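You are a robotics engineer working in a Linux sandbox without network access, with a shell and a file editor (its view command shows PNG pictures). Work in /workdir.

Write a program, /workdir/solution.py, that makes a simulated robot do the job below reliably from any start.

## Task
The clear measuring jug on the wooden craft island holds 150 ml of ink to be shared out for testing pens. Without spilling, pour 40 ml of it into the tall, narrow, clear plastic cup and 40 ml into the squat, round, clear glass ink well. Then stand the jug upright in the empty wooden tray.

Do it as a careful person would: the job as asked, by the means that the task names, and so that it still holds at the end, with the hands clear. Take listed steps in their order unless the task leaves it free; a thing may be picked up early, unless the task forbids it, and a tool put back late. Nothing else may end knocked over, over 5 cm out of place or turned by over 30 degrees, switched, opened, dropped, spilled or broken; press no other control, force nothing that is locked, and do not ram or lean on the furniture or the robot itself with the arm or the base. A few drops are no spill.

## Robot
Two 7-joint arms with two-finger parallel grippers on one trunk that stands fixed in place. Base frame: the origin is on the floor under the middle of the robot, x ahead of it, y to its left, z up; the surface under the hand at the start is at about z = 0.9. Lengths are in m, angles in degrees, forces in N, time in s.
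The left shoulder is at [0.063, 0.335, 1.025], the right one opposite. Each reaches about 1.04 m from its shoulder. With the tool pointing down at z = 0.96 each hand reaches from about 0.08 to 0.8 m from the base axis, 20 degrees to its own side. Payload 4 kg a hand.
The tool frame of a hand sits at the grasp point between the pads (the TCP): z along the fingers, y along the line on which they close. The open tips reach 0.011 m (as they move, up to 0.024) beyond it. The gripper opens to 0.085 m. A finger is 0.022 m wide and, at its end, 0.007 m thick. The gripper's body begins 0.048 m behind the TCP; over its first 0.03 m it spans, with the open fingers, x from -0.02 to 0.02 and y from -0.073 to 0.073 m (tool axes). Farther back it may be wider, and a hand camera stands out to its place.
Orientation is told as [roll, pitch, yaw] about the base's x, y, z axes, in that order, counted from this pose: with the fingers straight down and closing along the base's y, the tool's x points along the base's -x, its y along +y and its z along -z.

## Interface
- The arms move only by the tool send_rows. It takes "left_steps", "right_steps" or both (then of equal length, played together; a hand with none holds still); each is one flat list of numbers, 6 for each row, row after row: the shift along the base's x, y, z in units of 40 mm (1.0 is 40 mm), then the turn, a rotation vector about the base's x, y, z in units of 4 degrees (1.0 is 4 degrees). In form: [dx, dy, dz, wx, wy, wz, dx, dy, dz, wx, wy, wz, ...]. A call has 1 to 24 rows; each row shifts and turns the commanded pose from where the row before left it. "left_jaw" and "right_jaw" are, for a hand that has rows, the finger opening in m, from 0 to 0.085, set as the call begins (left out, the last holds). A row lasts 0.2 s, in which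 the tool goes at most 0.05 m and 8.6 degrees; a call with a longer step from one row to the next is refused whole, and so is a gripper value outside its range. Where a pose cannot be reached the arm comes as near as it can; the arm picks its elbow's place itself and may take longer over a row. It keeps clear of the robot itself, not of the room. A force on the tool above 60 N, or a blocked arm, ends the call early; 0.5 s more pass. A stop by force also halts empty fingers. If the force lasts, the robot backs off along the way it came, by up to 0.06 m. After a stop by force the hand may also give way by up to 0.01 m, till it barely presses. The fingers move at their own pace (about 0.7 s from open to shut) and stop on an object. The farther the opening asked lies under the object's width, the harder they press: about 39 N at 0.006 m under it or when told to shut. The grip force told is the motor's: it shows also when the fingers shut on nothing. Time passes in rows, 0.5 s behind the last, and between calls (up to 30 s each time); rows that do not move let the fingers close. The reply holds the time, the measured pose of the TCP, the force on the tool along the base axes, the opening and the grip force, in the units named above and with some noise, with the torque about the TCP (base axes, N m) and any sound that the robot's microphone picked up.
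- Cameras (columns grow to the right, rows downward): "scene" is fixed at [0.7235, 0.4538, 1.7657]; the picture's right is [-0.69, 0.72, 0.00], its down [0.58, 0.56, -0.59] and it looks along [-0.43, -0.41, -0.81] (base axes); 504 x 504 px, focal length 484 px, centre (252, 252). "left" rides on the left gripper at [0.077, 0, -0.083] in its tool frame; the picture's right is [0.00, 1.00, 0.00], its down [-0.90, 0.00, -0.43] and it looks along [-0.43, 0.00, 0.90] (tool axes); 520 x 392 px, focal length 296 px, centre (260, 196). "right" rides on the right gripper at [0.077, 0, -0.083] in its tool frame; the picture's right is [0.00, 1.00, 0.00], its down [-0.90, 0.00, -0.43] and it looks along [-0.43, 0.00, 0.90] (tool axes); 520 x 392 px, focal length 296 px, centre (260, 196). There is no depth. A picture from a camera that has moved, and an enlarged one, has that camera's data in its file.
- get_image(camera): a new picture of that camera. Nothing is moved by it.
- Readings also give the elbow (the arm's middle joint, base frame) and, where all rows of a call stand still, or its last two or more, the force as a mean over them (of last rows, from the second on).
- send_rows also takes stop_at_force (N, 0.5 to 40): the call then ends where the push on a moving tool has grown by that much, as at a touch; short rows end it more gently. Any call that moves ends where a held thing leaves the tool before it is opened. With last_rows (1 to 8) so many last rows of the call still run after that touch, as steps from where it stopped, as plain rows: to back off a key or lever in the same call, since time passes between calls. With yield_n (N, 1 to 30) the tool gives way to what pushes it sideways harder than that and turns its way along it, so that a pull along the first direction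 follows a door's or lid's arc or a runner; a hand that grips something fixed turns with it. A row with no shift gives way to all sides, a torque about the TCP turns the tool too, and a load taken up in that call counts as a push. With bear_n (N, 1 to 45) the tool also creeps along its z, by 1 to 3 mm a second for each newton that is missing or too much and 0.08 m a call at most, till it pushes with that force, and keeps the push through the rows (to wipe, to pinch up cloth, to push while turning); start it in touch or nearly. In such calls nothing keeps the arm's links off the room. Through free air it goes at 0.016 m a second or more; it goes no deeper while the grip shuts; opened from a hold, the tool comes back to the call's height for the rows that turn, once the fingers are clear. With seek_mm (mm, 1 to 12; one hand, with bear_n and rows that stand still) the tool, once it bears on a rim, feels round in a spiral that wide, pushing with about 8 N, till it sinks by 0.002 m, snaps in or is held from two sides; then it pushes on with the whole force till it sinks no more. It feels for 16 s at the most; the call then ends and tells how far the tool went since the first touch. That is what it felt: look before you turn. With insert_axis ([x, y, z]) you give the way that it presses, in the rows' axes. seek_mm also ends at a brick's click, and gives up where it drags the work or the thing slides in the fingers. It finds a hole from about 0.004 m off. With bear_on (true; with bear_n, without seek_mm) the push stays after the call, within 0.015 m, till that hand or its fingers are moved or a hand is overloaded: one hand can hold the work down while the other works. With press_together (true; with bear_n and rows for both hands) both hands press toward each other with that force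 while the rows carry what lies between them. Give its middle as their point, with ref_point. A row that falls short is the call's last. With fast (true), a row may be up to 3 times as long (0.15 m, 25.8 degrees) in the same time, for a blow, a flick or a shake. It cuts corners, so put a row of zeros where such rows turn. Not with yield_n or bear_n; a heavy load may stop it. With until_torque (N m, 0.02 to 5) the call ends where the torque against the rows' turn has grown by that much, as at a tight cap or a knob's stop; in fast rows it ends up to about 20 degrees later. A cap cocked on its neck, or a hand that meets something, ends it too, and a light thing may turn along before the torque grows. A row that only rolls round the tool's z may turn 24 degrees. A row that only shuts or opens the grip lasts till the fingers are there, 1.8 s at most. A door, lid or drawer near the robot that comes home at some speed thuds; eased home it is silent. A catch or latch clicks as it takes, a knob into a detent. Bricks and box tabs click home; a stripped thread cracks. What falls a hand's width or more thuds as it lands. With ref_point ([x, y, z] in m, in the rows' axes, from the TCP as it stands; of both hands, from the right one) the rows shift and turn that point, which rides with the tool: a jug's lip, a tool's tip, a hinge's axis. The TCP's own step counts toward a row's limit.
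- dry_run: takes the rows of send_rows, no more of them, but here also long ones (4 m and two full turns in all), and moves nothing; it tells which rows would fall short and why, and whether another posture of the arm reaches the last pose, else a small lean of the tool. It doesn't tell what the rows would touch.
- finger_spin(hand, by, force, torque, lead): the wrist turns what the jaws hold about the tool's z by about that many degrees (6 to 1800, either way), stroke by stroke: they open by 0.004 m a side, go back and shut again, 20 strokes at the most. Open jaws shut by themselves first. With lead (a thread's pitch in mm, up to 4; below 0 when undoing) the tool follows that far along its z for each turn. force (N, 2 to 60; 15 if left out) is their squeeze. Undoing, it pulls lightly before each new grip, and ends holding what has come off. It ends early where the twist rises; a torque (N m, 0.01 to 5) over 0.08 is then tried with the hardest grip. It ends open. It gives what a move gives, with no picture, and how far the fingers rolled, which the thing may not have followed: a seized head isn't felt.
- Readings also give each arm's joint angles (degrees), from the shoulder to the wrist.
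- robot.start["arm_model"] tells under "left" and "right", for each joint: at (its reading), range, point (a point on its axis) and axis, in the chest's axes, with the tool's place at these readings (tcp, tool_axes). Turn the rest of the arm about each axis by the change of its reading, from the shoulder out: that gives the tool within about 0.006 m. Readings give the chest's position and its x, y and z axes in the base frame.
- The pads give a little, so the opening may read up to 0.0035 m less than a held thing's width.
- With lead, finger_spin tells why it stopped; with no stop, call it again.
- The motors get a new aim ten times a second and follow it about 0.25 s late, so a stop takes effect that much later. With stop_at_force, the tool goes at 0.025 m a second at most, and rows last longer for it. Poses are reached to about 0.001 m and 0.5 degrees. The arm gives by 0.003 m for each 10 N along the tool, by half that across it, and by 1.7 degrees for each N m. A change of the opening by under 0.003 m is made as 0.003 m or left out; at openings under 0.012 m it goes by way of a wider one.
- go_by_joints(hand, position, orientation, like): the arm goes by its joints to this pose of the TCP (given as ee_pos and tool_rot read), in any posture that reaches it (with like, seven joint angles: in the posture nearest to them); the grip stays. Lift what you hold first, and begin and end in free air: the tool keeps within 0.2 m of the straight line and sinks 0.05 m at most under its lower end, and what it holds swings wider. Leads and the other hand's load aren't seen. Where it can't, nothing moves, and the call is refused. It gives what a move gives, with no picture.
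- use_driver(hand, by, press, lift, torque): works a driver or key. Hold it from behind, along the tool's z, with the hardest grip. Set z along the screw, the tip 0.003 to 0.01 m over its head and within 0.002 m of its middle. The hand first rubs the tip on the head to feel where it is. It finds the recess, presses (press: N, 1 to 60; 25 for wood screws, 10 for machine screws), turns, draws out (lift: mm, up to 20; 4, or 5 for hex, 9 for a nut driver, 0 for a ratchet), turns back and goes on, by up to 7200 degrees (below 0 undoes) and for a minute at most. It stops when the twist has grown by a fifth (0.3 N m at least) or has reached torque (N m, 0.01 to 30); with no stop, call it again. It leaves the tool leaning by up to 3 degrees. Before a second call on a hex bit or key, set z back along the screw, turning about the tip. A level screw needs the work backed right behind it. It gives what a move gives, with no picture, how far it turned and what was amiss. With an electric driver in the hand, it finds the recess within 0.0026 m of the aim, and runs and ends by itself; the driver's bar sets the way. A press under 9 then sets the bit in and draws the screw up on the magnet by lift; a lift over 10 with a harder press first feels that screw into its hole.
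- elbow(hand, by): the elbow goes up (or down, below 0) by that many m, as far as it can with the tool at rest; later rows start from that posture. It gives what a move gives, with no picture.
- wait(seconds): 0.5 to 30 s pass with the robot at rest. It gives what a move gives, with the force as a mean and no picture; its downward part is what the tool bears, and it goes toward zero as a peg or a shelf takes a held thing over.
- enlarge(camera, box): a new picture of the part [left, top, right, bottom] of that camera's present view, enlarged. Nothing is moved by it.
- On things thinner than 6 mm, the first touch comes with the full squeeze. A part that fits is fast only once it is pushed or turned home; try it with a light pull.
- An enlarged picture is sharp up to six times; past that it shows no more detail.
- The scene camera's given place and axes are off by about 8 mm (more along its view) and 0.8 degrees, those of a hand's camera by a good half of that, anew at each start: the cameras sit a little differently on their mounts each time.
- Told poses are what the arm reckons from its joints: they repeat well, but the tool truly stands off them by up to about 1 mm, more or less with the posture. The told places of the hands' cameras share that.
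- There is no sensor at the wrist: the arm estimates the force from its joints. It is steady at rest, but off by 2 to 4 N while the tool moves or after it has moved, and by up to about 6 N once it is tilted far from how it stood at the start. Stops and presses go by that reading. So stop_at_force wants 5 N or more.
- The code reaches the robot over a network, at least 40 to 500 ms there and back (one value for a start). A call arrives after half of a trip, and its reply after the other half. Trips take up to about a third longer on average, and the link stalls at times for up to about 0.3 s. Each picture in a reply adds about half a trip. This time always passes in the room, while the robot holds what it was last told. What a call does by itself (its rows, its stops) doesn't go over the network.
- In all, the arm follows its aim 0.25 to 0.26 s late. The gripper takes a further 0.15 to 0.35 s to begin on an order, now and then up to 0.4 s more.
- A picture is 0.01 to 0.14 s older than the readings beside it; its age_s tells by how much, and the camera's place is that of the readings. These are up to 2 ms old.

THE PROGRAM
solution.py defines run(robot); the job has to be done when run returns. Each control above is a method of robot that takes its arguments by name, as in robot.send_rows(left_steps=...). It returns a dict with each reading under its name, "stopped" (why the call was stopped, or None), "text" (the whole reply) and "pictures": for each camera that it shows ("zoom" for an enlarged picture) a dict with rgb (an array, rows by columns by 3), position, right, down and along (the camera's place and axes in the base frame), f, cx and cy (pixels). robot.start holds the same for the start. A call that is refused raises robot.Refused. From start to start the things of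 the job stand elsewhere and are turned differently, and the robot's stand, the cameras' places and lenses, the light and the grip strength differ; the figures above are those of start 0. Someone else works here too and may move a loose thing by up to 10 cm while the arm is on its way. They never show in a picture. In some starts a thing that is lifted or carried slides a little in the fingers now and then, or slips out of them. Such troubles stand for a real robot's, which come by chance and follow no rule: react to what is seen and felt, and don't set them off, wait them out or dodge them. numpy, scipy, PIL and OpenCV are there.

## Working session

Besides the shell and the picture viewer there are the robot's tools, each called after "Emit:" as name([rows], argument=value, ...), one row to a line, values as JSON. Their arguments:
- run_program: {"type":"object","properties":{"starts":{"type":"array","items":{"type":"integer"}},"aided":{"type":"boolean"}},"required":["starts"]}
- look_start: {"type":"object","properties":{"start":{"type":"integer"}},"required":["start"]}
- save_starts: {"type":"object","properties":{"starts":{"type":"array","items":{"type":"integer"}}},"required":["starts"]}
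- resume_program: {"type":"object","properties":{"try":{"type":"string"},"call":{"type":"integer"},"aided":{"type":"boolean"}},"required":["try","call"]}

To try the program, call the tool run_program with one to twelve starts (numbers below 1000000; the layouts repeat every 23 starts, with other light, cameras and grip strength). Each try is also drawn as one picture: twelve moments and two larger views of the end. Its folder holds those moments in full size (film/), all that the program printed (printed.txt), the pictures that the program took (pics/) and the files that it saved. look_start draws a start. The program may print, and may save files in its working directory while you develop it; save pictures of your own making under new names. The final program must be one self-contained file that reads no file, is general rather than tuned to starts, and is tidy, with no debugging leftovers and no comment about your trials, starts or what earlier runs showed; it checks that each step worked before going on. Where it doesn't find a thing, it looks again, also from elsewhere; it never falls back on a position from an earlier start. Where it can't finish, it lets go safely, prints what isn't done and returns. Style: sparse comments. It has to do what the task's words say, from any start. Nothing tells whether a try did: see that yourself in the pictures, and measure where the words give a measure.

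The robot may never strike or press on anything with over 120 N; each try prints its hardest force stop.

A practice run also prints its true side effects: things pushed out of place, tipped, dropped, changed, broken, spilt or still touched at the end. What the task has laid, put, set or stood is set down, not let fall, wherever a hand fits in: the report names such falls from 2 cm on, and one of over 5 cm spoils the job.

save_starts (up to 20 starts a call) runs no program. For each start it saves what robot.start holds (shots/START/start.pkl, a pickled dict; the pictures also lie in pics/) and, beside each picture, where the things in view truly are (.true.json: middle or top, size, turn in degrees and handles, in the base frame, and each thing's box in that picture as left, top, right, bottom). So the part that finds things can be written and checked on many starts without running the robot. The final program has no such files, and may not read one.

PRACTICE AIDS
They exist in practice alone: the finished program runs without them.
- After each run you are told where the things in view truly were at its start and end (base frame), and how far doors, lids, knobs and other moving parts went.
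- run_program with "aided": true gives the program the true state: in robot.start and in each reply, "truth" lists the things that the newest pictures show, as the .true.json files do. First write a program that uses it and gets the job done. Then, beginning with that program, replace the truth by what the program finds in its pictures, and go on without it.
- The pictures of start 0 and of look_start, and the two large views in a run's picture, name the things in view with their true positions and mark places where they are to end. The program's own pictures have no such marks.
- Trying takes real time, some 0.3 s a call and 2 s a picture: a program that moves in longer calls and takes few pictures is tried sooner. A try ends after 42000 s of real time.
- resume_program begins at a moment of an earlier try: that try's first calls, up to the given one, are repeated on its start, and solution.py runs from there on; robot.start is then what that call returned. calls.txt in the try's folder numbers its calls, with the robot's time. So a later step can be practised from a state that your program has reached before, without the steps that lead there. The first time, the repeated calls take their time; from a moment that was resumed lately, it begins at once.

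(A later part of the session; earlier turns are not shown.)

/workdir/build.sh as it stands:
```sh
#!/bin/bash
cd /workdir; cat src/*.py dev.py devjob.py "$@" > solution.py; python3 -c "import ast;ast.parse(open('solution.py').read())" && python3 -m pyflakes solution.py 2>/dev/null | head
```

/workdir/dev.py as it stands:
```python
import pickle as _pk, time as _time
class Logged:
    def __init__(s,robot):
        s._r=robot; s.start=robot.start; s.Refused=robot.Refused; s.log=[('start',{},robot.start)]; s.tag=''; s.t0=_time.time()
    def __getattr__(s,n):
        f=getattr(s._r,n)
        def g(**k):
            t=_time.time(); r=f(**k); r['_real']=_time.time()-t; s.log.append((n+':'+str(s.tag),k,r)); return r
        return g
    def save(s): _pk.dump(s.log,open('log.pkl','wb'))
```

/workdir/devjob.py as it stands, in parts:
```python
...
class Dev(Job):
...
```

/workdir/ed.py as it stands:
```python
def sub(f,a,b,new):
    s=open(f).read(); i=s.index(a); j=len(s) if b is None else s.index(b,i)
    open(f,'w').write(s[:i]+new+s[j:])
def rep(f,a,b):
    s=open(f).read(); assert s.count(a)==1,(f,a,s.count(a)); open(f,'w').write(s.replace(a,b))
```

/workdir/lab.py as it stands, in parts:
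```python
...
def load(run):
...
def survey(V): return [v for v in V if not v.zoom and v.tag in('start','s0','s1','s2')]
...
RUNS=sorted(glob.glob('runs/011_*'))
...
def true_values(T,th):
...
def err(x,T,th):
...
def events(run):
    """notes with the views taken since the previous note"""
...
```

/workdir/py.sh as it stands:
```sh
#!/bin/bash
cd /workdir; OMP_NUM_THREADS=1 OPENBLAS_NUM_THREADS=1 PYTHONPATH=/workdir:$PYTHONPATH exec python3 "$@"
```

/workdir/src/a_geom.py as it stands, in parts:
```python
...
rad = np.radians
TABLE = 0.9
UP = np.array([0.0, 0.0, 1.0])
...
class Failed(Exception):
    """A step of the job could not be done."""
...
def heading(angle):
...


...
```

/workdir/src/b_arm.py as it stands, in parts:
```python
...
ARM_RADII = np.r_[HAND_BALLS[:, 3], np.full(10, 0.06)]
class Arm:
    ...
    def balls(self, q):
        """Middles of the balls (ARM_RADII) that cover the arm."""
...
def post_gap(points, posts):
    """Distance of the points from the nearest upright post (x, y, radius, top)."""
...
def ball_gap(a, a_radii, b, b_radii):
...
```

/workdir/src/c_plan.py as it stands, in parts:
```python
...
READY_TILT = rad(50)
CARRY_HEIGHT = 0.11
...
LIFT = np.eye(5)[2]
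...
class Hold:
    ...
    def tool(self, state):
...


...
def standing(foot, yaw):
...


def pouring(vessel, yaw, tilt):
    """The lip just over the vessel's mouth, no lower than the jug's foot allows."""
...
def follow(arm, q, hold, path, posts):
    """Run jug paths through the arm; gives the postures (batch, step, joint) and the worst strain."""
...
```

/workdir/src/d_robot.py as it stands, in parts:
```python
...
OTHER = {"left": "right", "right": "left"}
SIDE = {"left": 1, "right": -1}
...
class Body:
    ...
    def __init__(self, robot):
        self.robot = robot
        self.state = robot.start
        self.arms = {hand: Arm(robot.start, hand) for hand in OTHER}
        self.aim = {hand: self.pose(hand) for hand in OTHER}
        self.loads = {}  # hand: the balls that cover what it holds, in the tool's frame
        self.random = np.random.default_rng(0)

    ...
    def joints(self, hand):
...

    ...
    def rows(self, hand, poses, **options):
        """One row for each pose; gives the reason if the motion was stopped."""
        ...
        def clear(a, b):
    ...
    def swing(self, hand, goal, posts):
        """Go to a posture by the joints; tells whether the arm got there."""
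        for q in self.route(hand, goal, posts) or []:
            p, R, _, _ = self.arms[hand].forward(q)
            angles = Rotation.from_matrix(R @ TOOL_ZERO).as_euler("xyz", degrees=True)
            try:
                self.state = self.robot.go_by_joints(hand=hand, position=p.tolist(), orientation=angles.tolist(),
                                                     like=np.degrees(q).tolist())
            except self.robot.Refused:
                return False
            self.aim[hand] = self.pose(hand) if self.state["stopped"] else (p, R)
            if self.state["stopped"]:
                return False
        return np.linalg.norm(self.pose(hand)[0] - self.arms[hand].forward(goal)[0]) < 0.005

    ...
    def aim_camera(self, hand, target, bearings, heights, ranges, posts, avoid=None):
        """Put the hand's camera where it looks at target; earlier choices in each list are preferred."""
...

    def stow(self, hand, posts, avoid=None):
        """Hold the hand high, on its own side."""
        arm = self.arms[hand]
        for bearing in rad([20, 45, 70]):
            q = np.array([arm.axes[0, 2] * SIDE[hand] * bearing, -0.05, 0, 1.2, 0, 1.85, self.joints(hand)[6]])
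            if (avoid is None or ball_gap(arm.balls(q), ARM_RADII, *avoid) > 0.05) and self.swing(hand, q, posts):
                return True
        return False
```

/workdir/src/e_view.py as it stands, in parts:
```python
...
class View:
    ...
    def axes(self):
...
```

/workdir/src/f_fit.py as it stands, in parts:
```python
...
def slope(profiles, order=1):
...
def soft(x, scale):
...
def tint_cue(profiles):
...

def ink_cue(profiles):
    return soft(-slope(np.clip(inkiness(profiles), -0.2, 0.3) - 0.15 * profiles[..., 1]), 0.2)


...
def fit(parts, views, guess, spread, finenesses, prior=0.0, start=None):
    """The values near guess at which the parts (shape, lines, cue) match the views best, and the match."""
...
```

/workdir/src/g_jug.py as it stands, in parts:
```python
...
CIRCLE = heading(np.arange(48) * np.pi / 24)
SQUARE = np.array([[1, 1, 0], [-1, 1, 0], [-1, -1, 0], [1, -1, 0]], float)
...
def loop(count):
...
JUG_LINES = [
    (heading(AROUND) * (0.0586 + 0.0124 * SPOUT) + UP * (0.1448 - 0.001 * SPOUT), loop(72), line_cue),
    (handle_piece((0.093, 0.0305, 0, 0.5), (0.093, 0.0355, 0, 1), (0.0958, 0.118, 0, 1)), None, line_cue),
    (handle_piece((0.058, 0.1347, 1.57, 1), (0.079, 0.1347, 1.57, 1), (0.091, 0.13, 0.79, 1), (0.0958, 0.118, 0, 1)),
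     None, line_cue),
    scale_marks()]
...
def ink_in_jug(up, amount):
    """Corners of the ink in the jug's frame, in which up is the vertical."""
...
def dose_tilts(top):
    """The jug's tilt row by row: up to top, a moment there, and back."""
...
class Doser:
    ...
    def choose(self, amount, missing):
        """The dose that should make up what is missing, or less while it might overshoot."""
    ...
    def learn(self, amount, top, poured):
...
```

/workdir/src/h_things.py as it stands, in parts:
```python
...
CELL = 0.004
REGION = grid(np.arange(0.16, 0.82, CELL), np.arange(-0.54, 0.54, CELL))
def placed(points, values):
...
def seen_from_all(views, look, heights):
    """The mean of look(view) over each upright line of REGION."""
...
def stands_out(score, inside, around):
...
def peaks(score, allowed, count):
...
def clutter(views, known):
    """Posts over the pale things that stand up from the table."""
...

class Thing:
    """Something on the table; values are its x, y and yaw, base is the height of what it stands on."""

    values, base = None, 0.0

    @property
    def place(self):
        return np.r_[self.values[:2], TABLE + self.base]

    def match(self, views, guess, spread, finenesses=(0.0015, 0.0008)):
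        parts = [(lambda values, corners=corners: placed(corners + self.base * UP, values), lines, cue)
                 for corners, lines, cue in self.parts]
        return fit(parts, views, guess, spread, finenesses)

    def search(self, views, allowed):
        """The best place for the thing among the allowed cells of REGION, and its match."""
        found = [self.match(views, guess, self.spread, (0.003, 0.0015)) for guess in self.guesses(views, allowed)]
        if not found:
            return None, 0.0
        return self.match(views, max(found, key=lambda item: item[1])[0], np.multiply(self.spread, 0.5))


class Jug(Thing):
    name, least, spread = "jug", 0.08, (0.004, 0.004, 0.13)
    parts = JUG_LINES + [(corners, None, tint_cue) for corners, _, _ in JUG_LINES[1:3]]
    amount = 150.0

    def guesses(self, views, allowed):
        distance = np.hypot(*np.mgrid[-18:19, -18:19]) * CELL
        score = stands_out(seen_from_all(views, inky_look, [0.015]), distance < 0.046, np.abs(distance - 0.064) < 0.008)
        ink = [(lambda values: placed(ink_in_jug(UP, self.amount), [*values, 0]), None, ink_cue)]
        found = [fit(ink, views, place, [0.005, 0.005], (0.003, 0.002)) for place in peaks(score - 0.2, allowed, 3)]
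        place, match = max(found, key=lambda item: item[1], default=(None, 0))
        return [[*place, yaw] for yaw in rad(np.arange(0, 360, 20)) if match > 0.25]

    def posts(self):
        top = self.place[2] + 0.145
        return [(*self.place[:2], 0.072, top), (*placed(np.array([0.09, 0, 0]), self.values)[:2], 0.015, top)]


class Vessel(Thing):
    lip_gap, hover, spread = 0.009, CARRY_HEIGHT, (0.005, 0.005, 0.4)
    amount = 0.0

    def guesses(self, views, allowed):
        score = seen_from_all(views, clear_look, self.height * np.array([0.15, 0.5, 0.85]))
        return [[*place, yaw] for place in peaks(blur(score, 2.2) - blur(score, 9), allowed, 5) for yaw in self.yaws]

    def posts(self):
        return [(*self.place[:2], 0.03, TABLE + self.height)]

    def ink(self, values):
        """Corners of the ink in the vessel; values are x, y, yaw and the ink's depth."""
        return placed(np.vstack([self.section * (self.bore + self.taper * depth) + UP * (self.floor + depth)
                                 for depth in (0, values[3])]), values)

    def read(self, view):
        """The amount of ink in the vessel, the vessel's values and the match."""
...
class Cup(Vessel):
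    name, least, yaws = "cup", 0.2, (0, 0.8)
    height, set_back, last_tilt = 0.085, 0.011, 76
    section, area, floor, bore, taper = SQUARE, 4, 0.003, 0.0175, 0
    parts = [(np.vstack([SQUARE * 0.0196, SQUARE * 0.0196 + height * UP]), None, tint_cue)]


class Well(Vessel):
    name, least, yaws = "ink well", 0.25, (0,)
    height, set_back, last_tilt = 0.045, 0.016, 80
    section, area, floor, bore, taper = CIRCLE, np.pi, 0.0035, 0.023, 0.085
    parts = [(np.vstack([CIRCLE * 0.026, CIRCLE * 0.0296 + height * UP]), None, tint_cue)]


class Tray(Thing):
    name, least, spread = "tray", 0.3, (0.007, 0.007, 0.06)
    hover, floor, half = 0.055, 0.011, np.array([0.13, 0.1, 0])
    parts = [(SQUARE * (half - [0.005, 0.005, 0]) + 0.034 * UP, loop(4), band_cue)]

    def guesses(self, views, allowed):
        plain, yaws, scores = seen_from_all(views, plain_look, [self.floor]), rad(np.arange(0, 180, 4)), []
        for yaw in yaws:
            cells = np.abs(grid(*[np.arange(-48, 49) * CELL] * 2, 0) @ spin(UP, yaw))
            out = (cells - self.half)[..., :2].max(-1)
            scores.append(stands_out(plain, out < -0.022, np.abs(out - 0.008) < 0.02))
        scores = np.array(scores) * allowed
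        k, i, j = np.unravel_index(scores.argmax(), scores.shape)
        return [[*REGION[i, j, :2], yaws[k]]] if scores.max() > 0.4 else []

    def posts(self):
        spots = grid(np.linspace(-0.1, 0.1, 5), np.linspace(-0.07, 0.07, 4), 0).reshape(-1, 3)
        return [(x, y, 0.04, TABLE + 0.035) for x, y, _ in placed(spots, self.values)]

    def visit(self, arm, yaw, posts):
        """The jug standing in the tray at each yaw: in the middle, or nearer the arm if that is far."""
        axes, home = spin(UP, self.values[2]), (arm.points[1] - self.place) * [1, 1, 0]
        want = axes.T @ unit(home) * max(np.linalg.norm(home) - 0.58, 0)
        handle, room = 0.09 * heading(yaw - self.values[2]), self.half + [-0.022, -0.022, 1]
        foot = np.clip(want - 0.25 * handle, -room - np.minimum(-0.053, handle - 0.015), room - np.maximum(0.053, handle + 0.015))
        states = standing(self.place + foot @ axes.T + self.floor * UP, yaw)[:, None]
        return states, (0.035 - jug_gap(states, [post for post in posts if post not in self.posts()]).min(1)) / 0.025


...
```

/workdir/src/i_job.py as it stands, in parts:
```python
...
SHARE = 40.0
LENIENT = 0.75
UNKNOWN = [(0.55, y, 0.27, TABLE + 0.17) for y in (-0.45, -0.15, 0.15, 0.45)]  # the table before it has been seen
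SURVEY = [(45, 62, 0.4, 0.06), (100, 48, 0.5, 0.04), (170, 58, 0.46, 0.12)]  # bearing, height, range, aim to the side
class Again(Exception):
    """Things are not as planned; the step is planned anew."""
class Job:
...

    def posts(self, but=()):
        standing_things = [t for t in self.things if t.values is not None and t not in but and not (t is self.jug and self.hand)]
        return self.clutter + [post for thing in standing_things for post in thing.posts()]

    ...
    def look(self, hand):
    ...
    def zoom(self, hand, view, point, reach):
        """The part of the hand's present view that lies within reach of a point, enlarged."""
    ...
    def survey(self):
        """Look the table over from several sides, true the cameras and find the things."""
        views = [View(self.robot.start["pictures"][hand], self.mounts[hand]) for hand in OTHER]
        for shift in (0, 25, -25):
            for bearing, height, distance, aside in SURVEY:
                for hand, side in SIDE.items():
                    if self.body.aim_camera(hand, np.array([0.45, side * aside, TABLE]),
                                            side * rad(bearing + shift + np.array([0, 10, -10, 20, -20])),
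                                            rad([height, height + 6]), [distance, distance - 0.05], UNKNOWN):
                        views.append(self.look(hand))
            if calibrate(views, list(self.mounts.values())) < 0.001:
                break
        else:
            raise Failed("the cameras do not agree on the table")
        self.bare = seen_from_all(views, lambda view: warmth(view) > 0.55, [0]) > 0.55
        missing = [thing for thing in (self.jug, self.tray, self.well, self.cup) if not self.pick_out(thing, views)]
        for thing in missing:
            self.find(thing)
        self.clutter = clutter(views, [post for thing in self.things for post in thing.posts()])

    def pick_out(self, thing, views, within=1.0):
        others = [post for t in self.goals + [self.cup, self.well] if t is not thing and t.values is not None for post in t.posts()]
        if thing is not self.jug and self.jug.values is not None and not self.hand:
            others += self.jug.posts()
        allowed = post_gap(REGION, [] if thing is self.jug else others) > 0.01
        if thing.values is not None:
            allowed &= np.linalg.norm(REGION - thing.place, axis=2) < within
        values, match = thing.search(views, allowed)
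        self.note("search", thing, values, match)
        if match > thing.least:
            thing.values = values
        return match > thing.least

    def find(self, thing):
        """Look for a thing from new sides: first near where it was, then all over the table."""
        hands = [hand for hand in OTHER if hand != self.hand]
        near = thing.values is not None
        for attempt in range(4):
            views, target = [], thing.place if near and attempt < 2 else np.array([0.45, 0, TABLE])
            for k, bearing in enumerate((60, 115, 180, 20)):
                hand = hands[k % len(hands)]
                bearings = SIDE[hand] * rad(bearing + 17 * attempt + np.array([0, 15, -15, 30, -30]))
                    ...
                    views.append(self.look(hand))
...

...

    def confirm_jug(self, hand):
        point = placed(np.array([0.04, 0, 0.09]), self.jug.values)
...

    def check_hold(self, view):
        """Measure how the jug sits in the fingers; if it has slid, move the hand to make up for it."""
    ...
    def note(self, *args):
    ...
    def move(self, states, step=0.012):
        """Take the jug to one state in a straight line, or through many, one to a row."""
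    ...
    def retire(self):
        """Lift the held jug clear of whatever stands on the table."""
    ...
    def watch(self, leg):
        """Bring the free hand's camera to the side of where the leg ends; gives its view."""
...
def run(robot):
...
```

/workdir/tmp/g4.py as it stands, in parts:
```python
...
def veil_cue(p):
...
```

View /workdir/tmp/m.png

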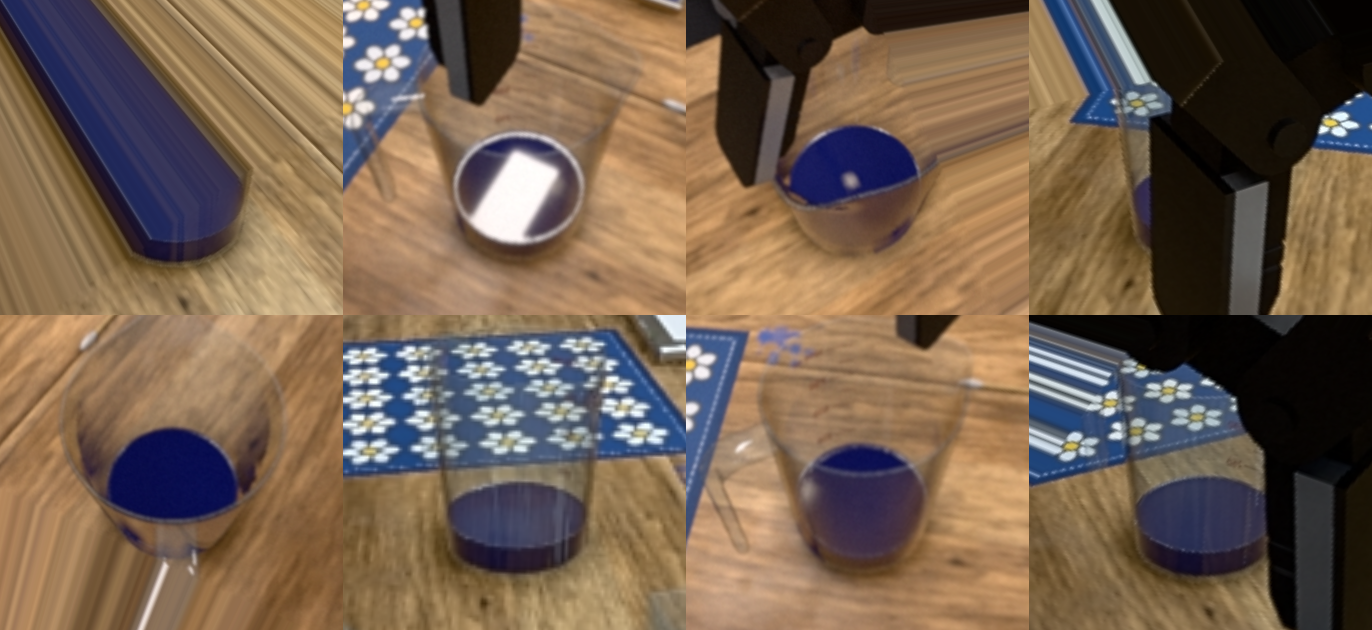

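```bash
cd /workdir && ./py.sh - <<'E'
from ed import *
f='src/f_fit.py'
rep(f,'''def ink_cue(''','''def veil_cue(profiles):
    """Like tint_cue, but before a dark ground a clear wall shows as a light veil."""
    shade = profiles.mean(-1)
    dark = np.clip((4.25 - ndimage.uniform_filter1d(shade, 9, axis=1)) / 0.3, 0, 1)
    return tint_cue(profiles) * (1 - dark) + dark * soft(-slope(shade), 0.15)


def ink_cue(''')
f='src/h_things.py'
sub(f,'class Thing:','    def posts(self):\n        top','''class Thing:
    """Something on the table; values are its x, y and yaw, base is the height of what it stands on.

    A search must reach the match least, a check at close range the match sure."""

    values, base, doubts = None, 0.0, 0

    @property
    def place(self):
        return np.r_[self.values[:2], TABLE + self.base]

    def match(self, parts, views, guess, spread, finenesses, prior=0.0):
        parts = [(lambda values, corners=corners: placed(corners + self.base * UP, values), lines, cue)
                 for corners, lines, cue in parts]
        return fit(parts, views, guess, spread, finenesses, prior)

    def best(self, parts, views, guesses, spread):
        found = [self.match(parts, views, guess, spread, (0.003, 0.0015)) for guess in guesses]
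        if not found:
            return None, 0.0
        return self.match(parts, views, max(found, key=lambda item: item[1])[0], np.multiply(spread, 0.5), (0.0015, 0.0008))

    def search(self, views, allowed):
        """The best place for the thing among the allowed cells of REGION, and its match."""
        return self.best(self.outline, views, self.guesses(views, allowed), self.spread)

    def check(self, views):
        return self.match(self.details, views, self.values, [0.002, 0.002, 0.06], (0.0012, 0.0006), 0.003)


class Jug(Thing):
    name, least, sure, spread = "jug", 0.25, 0.1, (0.005, 0.005, 0.01)
    details = JUG_LINES + [(corners, None, tint_cue) for corners, _, _ in JUG_LINES[1:3]]
    amount = 150.0

    @property
    def outline(self):
        return [(ink_in_jug(UP, self.amount), None, ink_cue)]

    def guesses(self, views, allowed):
        distance = np.hypot(*np.mgrid[-18:19, -18:19]) * CELL
        score = stands_out(seen_from_all(views, inky_look, [0.015]), distance < 0.046, np.abs(distance - 0.064) < 0.008)
        return [[*place, 0] for place in peaks(score - 0.2, allowed, 3)]

    def face(self, views):
        """The jug's values with the handle's true direction, and the match."""
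        guesses = [[*self.values[:2], yaw] for yaw in rad(np.arange(0, 360, 15))]
        return self.best(self.details, views, guesses, (0.004, 0.004, 0.1))

''')
rep(f,'''    def ink(self, values):''','''    @property
    def outline(self):
        return [(np.vstack([self.section * self.foot, self.section * self.rim + self.height * UP]), None, veil_cue)]

    @property
    def details(self):
        outside = self.outline[0][0]
        inside = self.ink([0, 0, 0, self.height - self.floor]) - TABLE * UP
        rim = (outside + inside)[len(self.section):] / 2
        return [*self.outline, (outside, None, line_cue), (inside, None, veil_cue), (rim, loop(len(rim)), line_cue)]

    def ink(self, values):''')
rep(f,'''    name, least, yaws = "cup", 0.2, (0, 0.8)
    height, set_back, last_tilt = 0.085, 0.011, 76''','''    name, least, yaws = "cup", 0.24, (0, 0.8)
    height, foot, rim, set_back, last_tilt = 0.085, 0.0196, 0.0196, 0.011, 76''')
rep(f,'''    parts = [(np.vstack([SQUARE * 0.0196, SQUARE * 0.0196 + height * UP]), None, tint_cue)]
''','')
rep(f,'''    name, least, yaws = "ink well", 0.25, (0,)
    height, set_back, last_tilt = 0.045, 0.016, 80''','''    name, least, yaws = "ink well", 0.3, (0,)
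    height, foot, rim, set_back, last_tilt = 0.045, 0.026, 0.0296, 0.016, 80''')
rep(f,'''    parts = [(np.vstack([CIRCLE * 0.026, CIRCLE * 0.0296 + height * UP]), None, tint_cue)]
''','')
rep(f,'''    lip_gap, hover, spread = 0.009, CARRY_HEIGHT, (0.005, 0.005, 0.4)''','''    sure, spread = 0.135, (0.005, 0.005, 0.4)
    lip_gap, hover = 0.009, CARRY_HEIGHT''')
rep(f,'name, least, spread = "tray", 0.3, (0.007, 0.007, 0.06)','name, least, sure, spread = "tray", 0.3, 0.25, (0.007, 0.007, 0.06)')
rep(f,'    parts = [(SQUARE * (half','    outline = details = [(SQUARE * (half')

f='src/d_robot.py'
rep(f,'''        self.random = np''','''        self.trails = {hand: [] for hand in OTHER}  # the postures that each arm has swung through
        self.random = np''')
rep(f,'''            try:
                self.state = self.robot.go_by_joints(''','''            self.trails[hand].append(self.joints(hand))
            try:
                self.state = self.robot.go_by_joints(''')
sub(f,'    def stow(',None,'''    def stow(self, hand, posts, avoid=None):
        """Hold the hand high, on its own side; if the way there is barred, go back the way it came."""
        arm, trail = self.arms[hand], self.trails[hand]
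        for back in [None] + trail[:-7:-1]:
            if back is not None and not self.swing(hand, back, posts):
                continue
            for bearing in rad([20, 45, 70]):
                q = np.array([arm.axes[0, 2] * SIDE[hand] * bearing, -0.05, 0, 1.2, 0, 1.85, self.joints(hand)[6]])
                if (avoid is None or ball_gap(arm.balls(q), ARM_RADII, *avoid) > 0.05) and self.swing(hand, q, posts):
                    trail.clear()
                    return True
        return False
''')

f='src/i_job.py'
rep(f,'LENIENT = 0.75\n','')
rep(f,'''        for thing in missing:
            self.find(thing)
        self.clutter = clutter(views, [post for thing in self.things for post in thing.posts()])
''','''        for thing in missing:
            self.find(thing)
        self.clutter = clutter(views, [post for thing in self.things for post in thing.posts()])
        if self.jug not in missing:
            self.find_handle()
''')
sub(f,'    def find(self, thing):','    def confirm_jug(','''    def look_around(self, target, attempt, reach=None):
        """Views of a place from several sides, other ones at each attempt; enlarged if reach is given."""
        hands = sorted((hand for hand in OTHER if hand != self.hand), key=lambda hand: -SIDE[hand] * target[1])
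        views, posts = [], self.posts() + [(*target[:2], 0.2, TABLE + 0.15)]
        for k, bearing in enumerate((60, 90, 160)):
            hand = hands[k % len(hands)]
            bearings = SIDE[hand] * rad(bearing + (0, 25, -25, 45)[attempt] + np.array([0, 15, -15, 30, -30]))
            if self.body.aim_camera(hand, target, bearings, rad([55, 65, 45]), [0.38 + 0.04 * attempt, 0.5], posts):
                view = self.look(hand)
                views.append(self.zoom(hand, view, target, reach) if reach else view)
        return views

    def find(self, thing):
        """Look for a thing from new sides: first near where it was, then all over the table."""
        for attempt in range(4):
            near = thing.values is not None and attempt < 2
            views = self.look_around(thing.place if near else np.array([0.45, 0, TABLE]), attempt)
            if views and self.pick_out(thing, views, 0.17 if near and not attempt else 1.0):
                if thing is self.jug:
                    self.find_handle()
                return
        raise Failed(f"the {thing.name} was not found")

    def find_handle(self):
        views = []
        for attempt in range(4):
            views += self.look_around(self.jug.place + 0.08 * UP, attempt, 0.12)
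            values, match = self.jug.face(views)
            self.note("search", self.jug, values, match)
            if match > 0.11 - 0.01 * attempt:
                self.jug.values = values
                return
        raise Failed("the jug's handle was not found")

    def confirm(self, thing, views):
        """Refine a thing's place; if it is not there any more, find it and plan anew."""
        values, match = thing.check(views)
        self.note("confirm", thing, values, match)
        before = thing.values
        if match > thing.sure and np.linalg.norm(values[:2] - before[:2]) < 0.007:
            thing.values = values
        elif not thing.doubts or match < thing.sure * 0.6 ** thing.doubts:
            self.retire()
            self.find(thing)
            moved = np.linalg.norm(thing.values[:2] - before[:2])
            thing.doubts = thing.doubts + 1 if moved < 0.008 else 0  # found where it was: it only shows badly
            raise Again(f"the {thing.name} is {moved:.3f} m from where it was")

''')
E
cat > v2.py <<'E'
class Stop(Exception): pass
def dump(s,vessel,yaw):
    arm=s.body.arms[s.hand]; other=OTHER[s.hand]
    s.move([s.state+.09*LIFT],.02); s.body.stow(other,s.posts()); s0=s.state; best=None
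    for a in np.arange(16)*np.pi/8:
      for r in (.1,.16,.22):
        for dy in (0,.6,-.6):
            s1=s0+np.r_[r*heading(a),dy,0]; s1[2]=TABLE+.17
            path=np.vstack([np.linspace(s0,s1,14),[s1+np.r_[0,0,0,0,t] for t in rad(np.linspace(0,70,24))]])
            land=s1[:3]-.02*heading(s1[3]); room=min(np.linalg.norm((land-v.place)[:2]) for v in (s.cup,s.well))
            if room<.1 or land[0]<.3: continue
            q,w=follow(arm,s.body.joints(s.hand)[None],s.hold[None],path[None],[])
            if best is None or w[0]+.1*abs(dy)-min(room,.15)<best[0]: best=(w[0]+.1*abs(dy)-min(room,.15),path)
    s.note('dump',best[0]); path=best[1]
    p,R=s.hold.tool(path); s.body.rows(s.hand,zip(p,R)); s.robot.wait(seconds=4)
    s.body.rows(s.hand,[(p[-1]+UP*z,R[-1]) for z in (.03,0,.03,0,.03,0)]); s.robot.wait(seconds=1); s.look(s.hand); s.note('dumped',s.body.state['text'][:0])
    raise Stop('dumped')
def fill2(s,vessel,leg):
    other, yaw = OTHER[s.hand], leg.end[3]
    view = s.watch(leg); middle = vessel.place + 0.5 * vessel.height * UP
    s.confirm(vessel, [s.zoom(other, view, middle, 0.06)])
    s.move([pouring(vessel, yaw, READY_TILT) + 0.025 * LIFT], 0.02); s.check_hold(view)
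    s.move([pouring(vessel, yaw, READY_TILT)])
    for k in range(DOSES):
        s.check_hold(view)
        top = s.doser.choose(s.jug.amount, 21)
        s.move(pouring(vessel, yaw, dose_tilts(top)))
        for w in (1,1.5,3,4) if vessel is s.cup else (1,3):
            s.robot.wait(seconds=w)
            amount, values, match = vessel.read(s.zoom(other, view, middle, 0.06)); s.note("dose", vessel, top, amount, values, match)
        poured=max(amount-vessel.amount,0); s.doser.learn(s.jug.amount, top, poured); s.jug.amount-=poured; vessel.amount+=poured
    s.check_hold(view)
    dump(s,vessel,yaw)
def vary(n):
    global DOSES
    k=n-253; DOSES=[0,1,0,2,0,2,1,2,1,2,2,2][k]; Dev.fill=fill2
    init=Dev.__init__
    def __init__(s,r):
        init(s,r); s.goals=[s.well] if k>=8 else [s.cup]
    Dev.__init__=__init__
E
./build.sh v2.py
cat > tmp/g7.py <<'E'
from lab import *
import multiprocessing as mp
def one(run):
    if '011_' in run:
        V,M=load(run); S=survey(V); T={}
        for v in V: 
            if v.tag in('start','s0','s1','s2'): T=v.truth
    else:
        E=events(run); S=[v for v in E[0].all]; T=E[0].truth
    things=Jug(),Tray(),Well(),Cup(); posts=[]
    s=run[5:]
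    for th in things:
        al=post_gap(REGION,posts)>.01
        x,m=th.search(S,al)
        tv=true_values(T,th); al2=al&(np.linalg.norm(REGION[...,:2]-tv[:2],axis=2)>(.12 if th.name in('jug','tray') else .05))
        x2,m2=th.search(S,al2)
        s+=' | %s %s m%.2f w%.2f'%(th.name[-4:],err(x,T,th)[:11],m,m2)
        if isinstance(th,Vessel):
            s+=' d%.2f/%.2f'%tuple(0 if y is None else th.match(th.details,S,y,(.002,.002,.1),(.0015,.001))[1] for y in (x,x2))
        th.values=x; posts+=th.posts()
    return s
if __name__=='__main__':
    with mp.Pool(2) as p:
        for s in p.imap(one,RUNS+sorted(glob.glob('runs/01[23]_*'))): print(s,flush=True)
E
timeout 500 ./py.sh tmp/g7.py > tmp/g7.txt; cut -d'|' -f1,2,4,5 tmp/g7.txt | cut -c10- | sed -E 's/ +/ /g'
```

```text
23 | jug 0.4 -0.3 m0.35 w0.18 | well 1.0 -0.0 m0.40 w0.17 d0.28/0.09 | cup -0.5 -1.3 m0.33 w0.22 d0.24/0.15
24 | jug 3.1 6.4 m0.45 w0.00 | well 2.4 0.9 m0.42 w0.23 d0.27/0.17 | cup 0.2 1.7 m0.40 w0.25 d0.30/0.16
25 | jug -1.5 0.9 m0.40 w0.00 | well -0.4 -0.9 m0.42 w0.19 d0.28/0.21 | cup -0.2 -0.0 m0.28 w0.20 d0.28/0.09
26 | jug 0.4 0.4 m0.35 w0.00 | well -1.4 0.5 m0.40 w0.15 d0.24/0.10 | cup -0.1 -0.1 m0.30 w0.23 d0.25/0.12
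27 | jug 1.9 0.9 m0.40 w0.13 | well 0.3 -0.2 m0.39 w0.24 d0.27/0.18 | cup -0.1 -0.4 m0.33 w0.17 d0.26/0.13
28 | jug 1.1 1.2 m0.43 w0.00 | well 0.6 -0.1 m0.40 w0.22 d0.27/0.13 | cup -0.0 0.5 m0.38 w0.13 d0.30/0.05
29 | jug -1.0 3.9 m0.34 w0.18 | well 1.9 0.3 m0.39 w0.27 d0.26/0.20 | cup 1.6 0.8 m0.35 w0.17 d0.25/0.13
32 | jug 2.7 -0.8 m0.40 w0.00 | well -0.8 -2.8 m0.38 w0.21 d0.26/0.13 | cup -0.7 -0.7 m0.35 w0.23 d0.28/0.14
33 | jug 0.7 3.4 m0.38 w0.16 | well -0.6 -0.6 m0.41 w0.24 d0.26/0.18 | cup 0.0 -0.4 m0.31 w0.22 d0.25/0.13
34 | jug 1.6 0.6 m0.33 w0.13 | well 1.3 0.2 m0.41 w0.29 d0.28/0.19 | cup 0.1 -0.8 m0.37 w0.22 d0.28/0.16
36 | jug 0.3 0.3 m0.37 w0.16 | well 1.0 1.8 m0.42 w0.18 d0.27/0.11 | cup 0.3 0.9 m0.36 w0.16 d0.27/0.13
41 | jug 2.7 1.8 m0.40 w0.00 | well 1.8 0.3 m0.40 w0.21 d0.25/0.15 | cup 0.4 0.4 m0.35 w0.16 d0.24/0.12
46 | jug -0.8 1.0 m0.32 w0.15 | well -0.8 -0.7 m0.40 w0.21 d0.24/0.15 | cup 0.6 -0.0 m0.36 w0.18 d0.25/0.13
47 | jug 2.9 2.4 m0.39 w0.00 | well 0.3 -0.4 m0.42 w0.19 d0.28/0.11 | cup 0.3 0.3 m0.38 w0.24 d0.30/0.12
48 | jug -2.4 2.9 m0.35 w0.00 | well -1.2 -1.0 m0.41 w0.27 d0.28/0.25 | cup 0.8 -1.5 m0.32 w0.19 d0.28/0.11
49 | jug 3.9 1.9 m0.31 w0.00 | well 0.0 0.3 m0.42 w0.21 d0.25/0.22 | cup -0.4 0.7 m0.33 w0.20 d0.28/0.14
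50 | jug 1.7 2.6 m0.41 w0.14 | well 0.5 1.2 m0.40 w0.17 d0.27/0.11 | cup 0.6 0.7 m0.33 w0.00 d0.27/0.00
51 | jug 0.2 0.9 m0.41 w0.00 | well -0.6 -0.3 m0.42 w0.23 d0.27/0.12 | cup -0.7 0.0 m0.39 w0.20 d0.30/0.14
53 | jug 0.1 0.7 m0.44 w0.00 | well 0.5 0.3 m0.43 w0.23 d0.27/0.17 | cup 0.5 1.5 m0.33 w0.20 d0.29/0.14
56 | jug -1.9 1.4 m0.38 w0.10 | well -0.7 -0.2 m0.42 w0.24 d0.25/0.20 | cup 0.1 0.3 m0.33 w0.16 d0.25/0.11
230 | jug 0.5 -0.5 m0.31 w0.16 | well 1.2 -1.0 m0.39 w0.22 d0.25/0.15 | cup -0.2 -0.8 m0.31 w0.16 d0.23/0.10
231 | jug 4.8 2.7 m0.42 w0.00 | well 1.0 -1.1 m0.42 w0.26 d0.27/0.21 | cup 1.1 0.9 m0.37 w0.24 d0.28/0.12
232 | jug -0.1 0.7 m0.36 w0.00 | well 0.1 -1.9 m0.42 w0.17 d0.29/0.09 | cup 1.7 -0.7 m0.32 w0.21 d0.29/0.13
233 | jug -1.7 0.0 m0.34 w0.00 | well 0.2 2.2 m0.42 w0.21 d0.26/0.24 | cup -1.1 -0.6 m0.36 w0.24 d0.28/0.16
234 | jug 0.7 0.8 m0.40 w0.18 | well -0.1 -0.3 m0.41 w0.28 d0.28/0.21 | cup -0.8 0.5 m0.35 w0.19 d0.29/0.14
235 | jug 0.1 -1.1 m0.41 w0.00 | well 0.6 -1.4 m0.41 w0.21 d0.27/0.13 | cup 0.2 -0.5 m0.37 w0.21 d0.28/0.17
236 | jug -2.6 1.9 m0.38 w0.17 | well 0.2 0.1 m0.38 w0.33 d0.26/0.00 | cup -0.2 0.3 m0.36 w0.24 d0.27/0.08
237 | jug -0.7 0.5 m0.43 w0.00 | well -0.2 1.0 m0.42 w0.27 d0.28/0.22 | cup -0.7 1.6 m0.32 w0.25 d0.29/0.17
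238 | jug 2.0 1.3 m0.39 w0.11 | well 5.6 -487. m0.24 w0.24 d0.17/0.17 | cup 0.5 0.7 m0.33 w0.24 d0.26/0.12
239 | jug -1.2 7.5 m0.40 w0.00 | well -1.7 3.8 m0.40 w0.19 d0.25/0.13 | cup 0.4 3.2 m0.35 w0.17 d0.27/0.12
240 | jug 1.8 5.8 m0.37 w0.19 | well -1.0 -0.1 m0.43 w0.18 d0.25/0.11 | cup -0.0 -1.5 m0.35 w0.16 d0.27/0.12
241 | jug 1.1 2.3 m0.34 w0.16 | well -0.8 0.3 m0.41 w0.25 d0.29/0.18 | cup -2.1 2.3 m0.40 w0.17 d0.31/0.10
```

```bash
cd /workdir && ./py.sh - <<'E'
from ed import *
f='src/i_job.py'
sub(f,'        missing = [thing for thing in (self.jug','    def pick_out(','''        for thing in (self.jug, self.tray, self.well, self.cup):
            if not self.pick_out(thing, views):
                self.find(thing)
        self.clutter = clutter(views, [post for thing in self.things for post in thing.posts()])

''')
sub(f,'    def pick_out(','    def look_around(','''    def pick_out(self, thing, views, within=1.0):
        """Search the views for a thing, no farther than within from where it was."""
        others = self.standing(but=[thing]) if isinstance(thing, Vessel) else []
        allowed = post_gap(REGION, [post for other in others for post in other.posts()]) > 0.005
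        if thing.values is not None:
            allowed &= np.linalg.norm(REGION - thing.place, axis=2) < within
        values, match = thing.search(views, allowed)
        self.note("search", thing, values, match)
        if match <= thing.least:
            return False
        thing.values = values
        if thing is self.jug:
            self.find_handle()
        return True

''')
rep(f,'''                if thing is self.jug:
                    self.find_handle()
                return
''','''                return
''')
sub(f,'    def posts(self, but=()):','    # -----','''    def standing(self, but=()):
        """The things known to stand on the table."""
        return [t for t in self.things if t.values is not None and t not in but and not (t is self.jug and self.hand)]

    def posts(self, but=()):
        return self.clutter + [post for thing in self.standing(but) for post in thing.posts()]

''')
E
./build.sh v2.py
```

```text
(no output)
```

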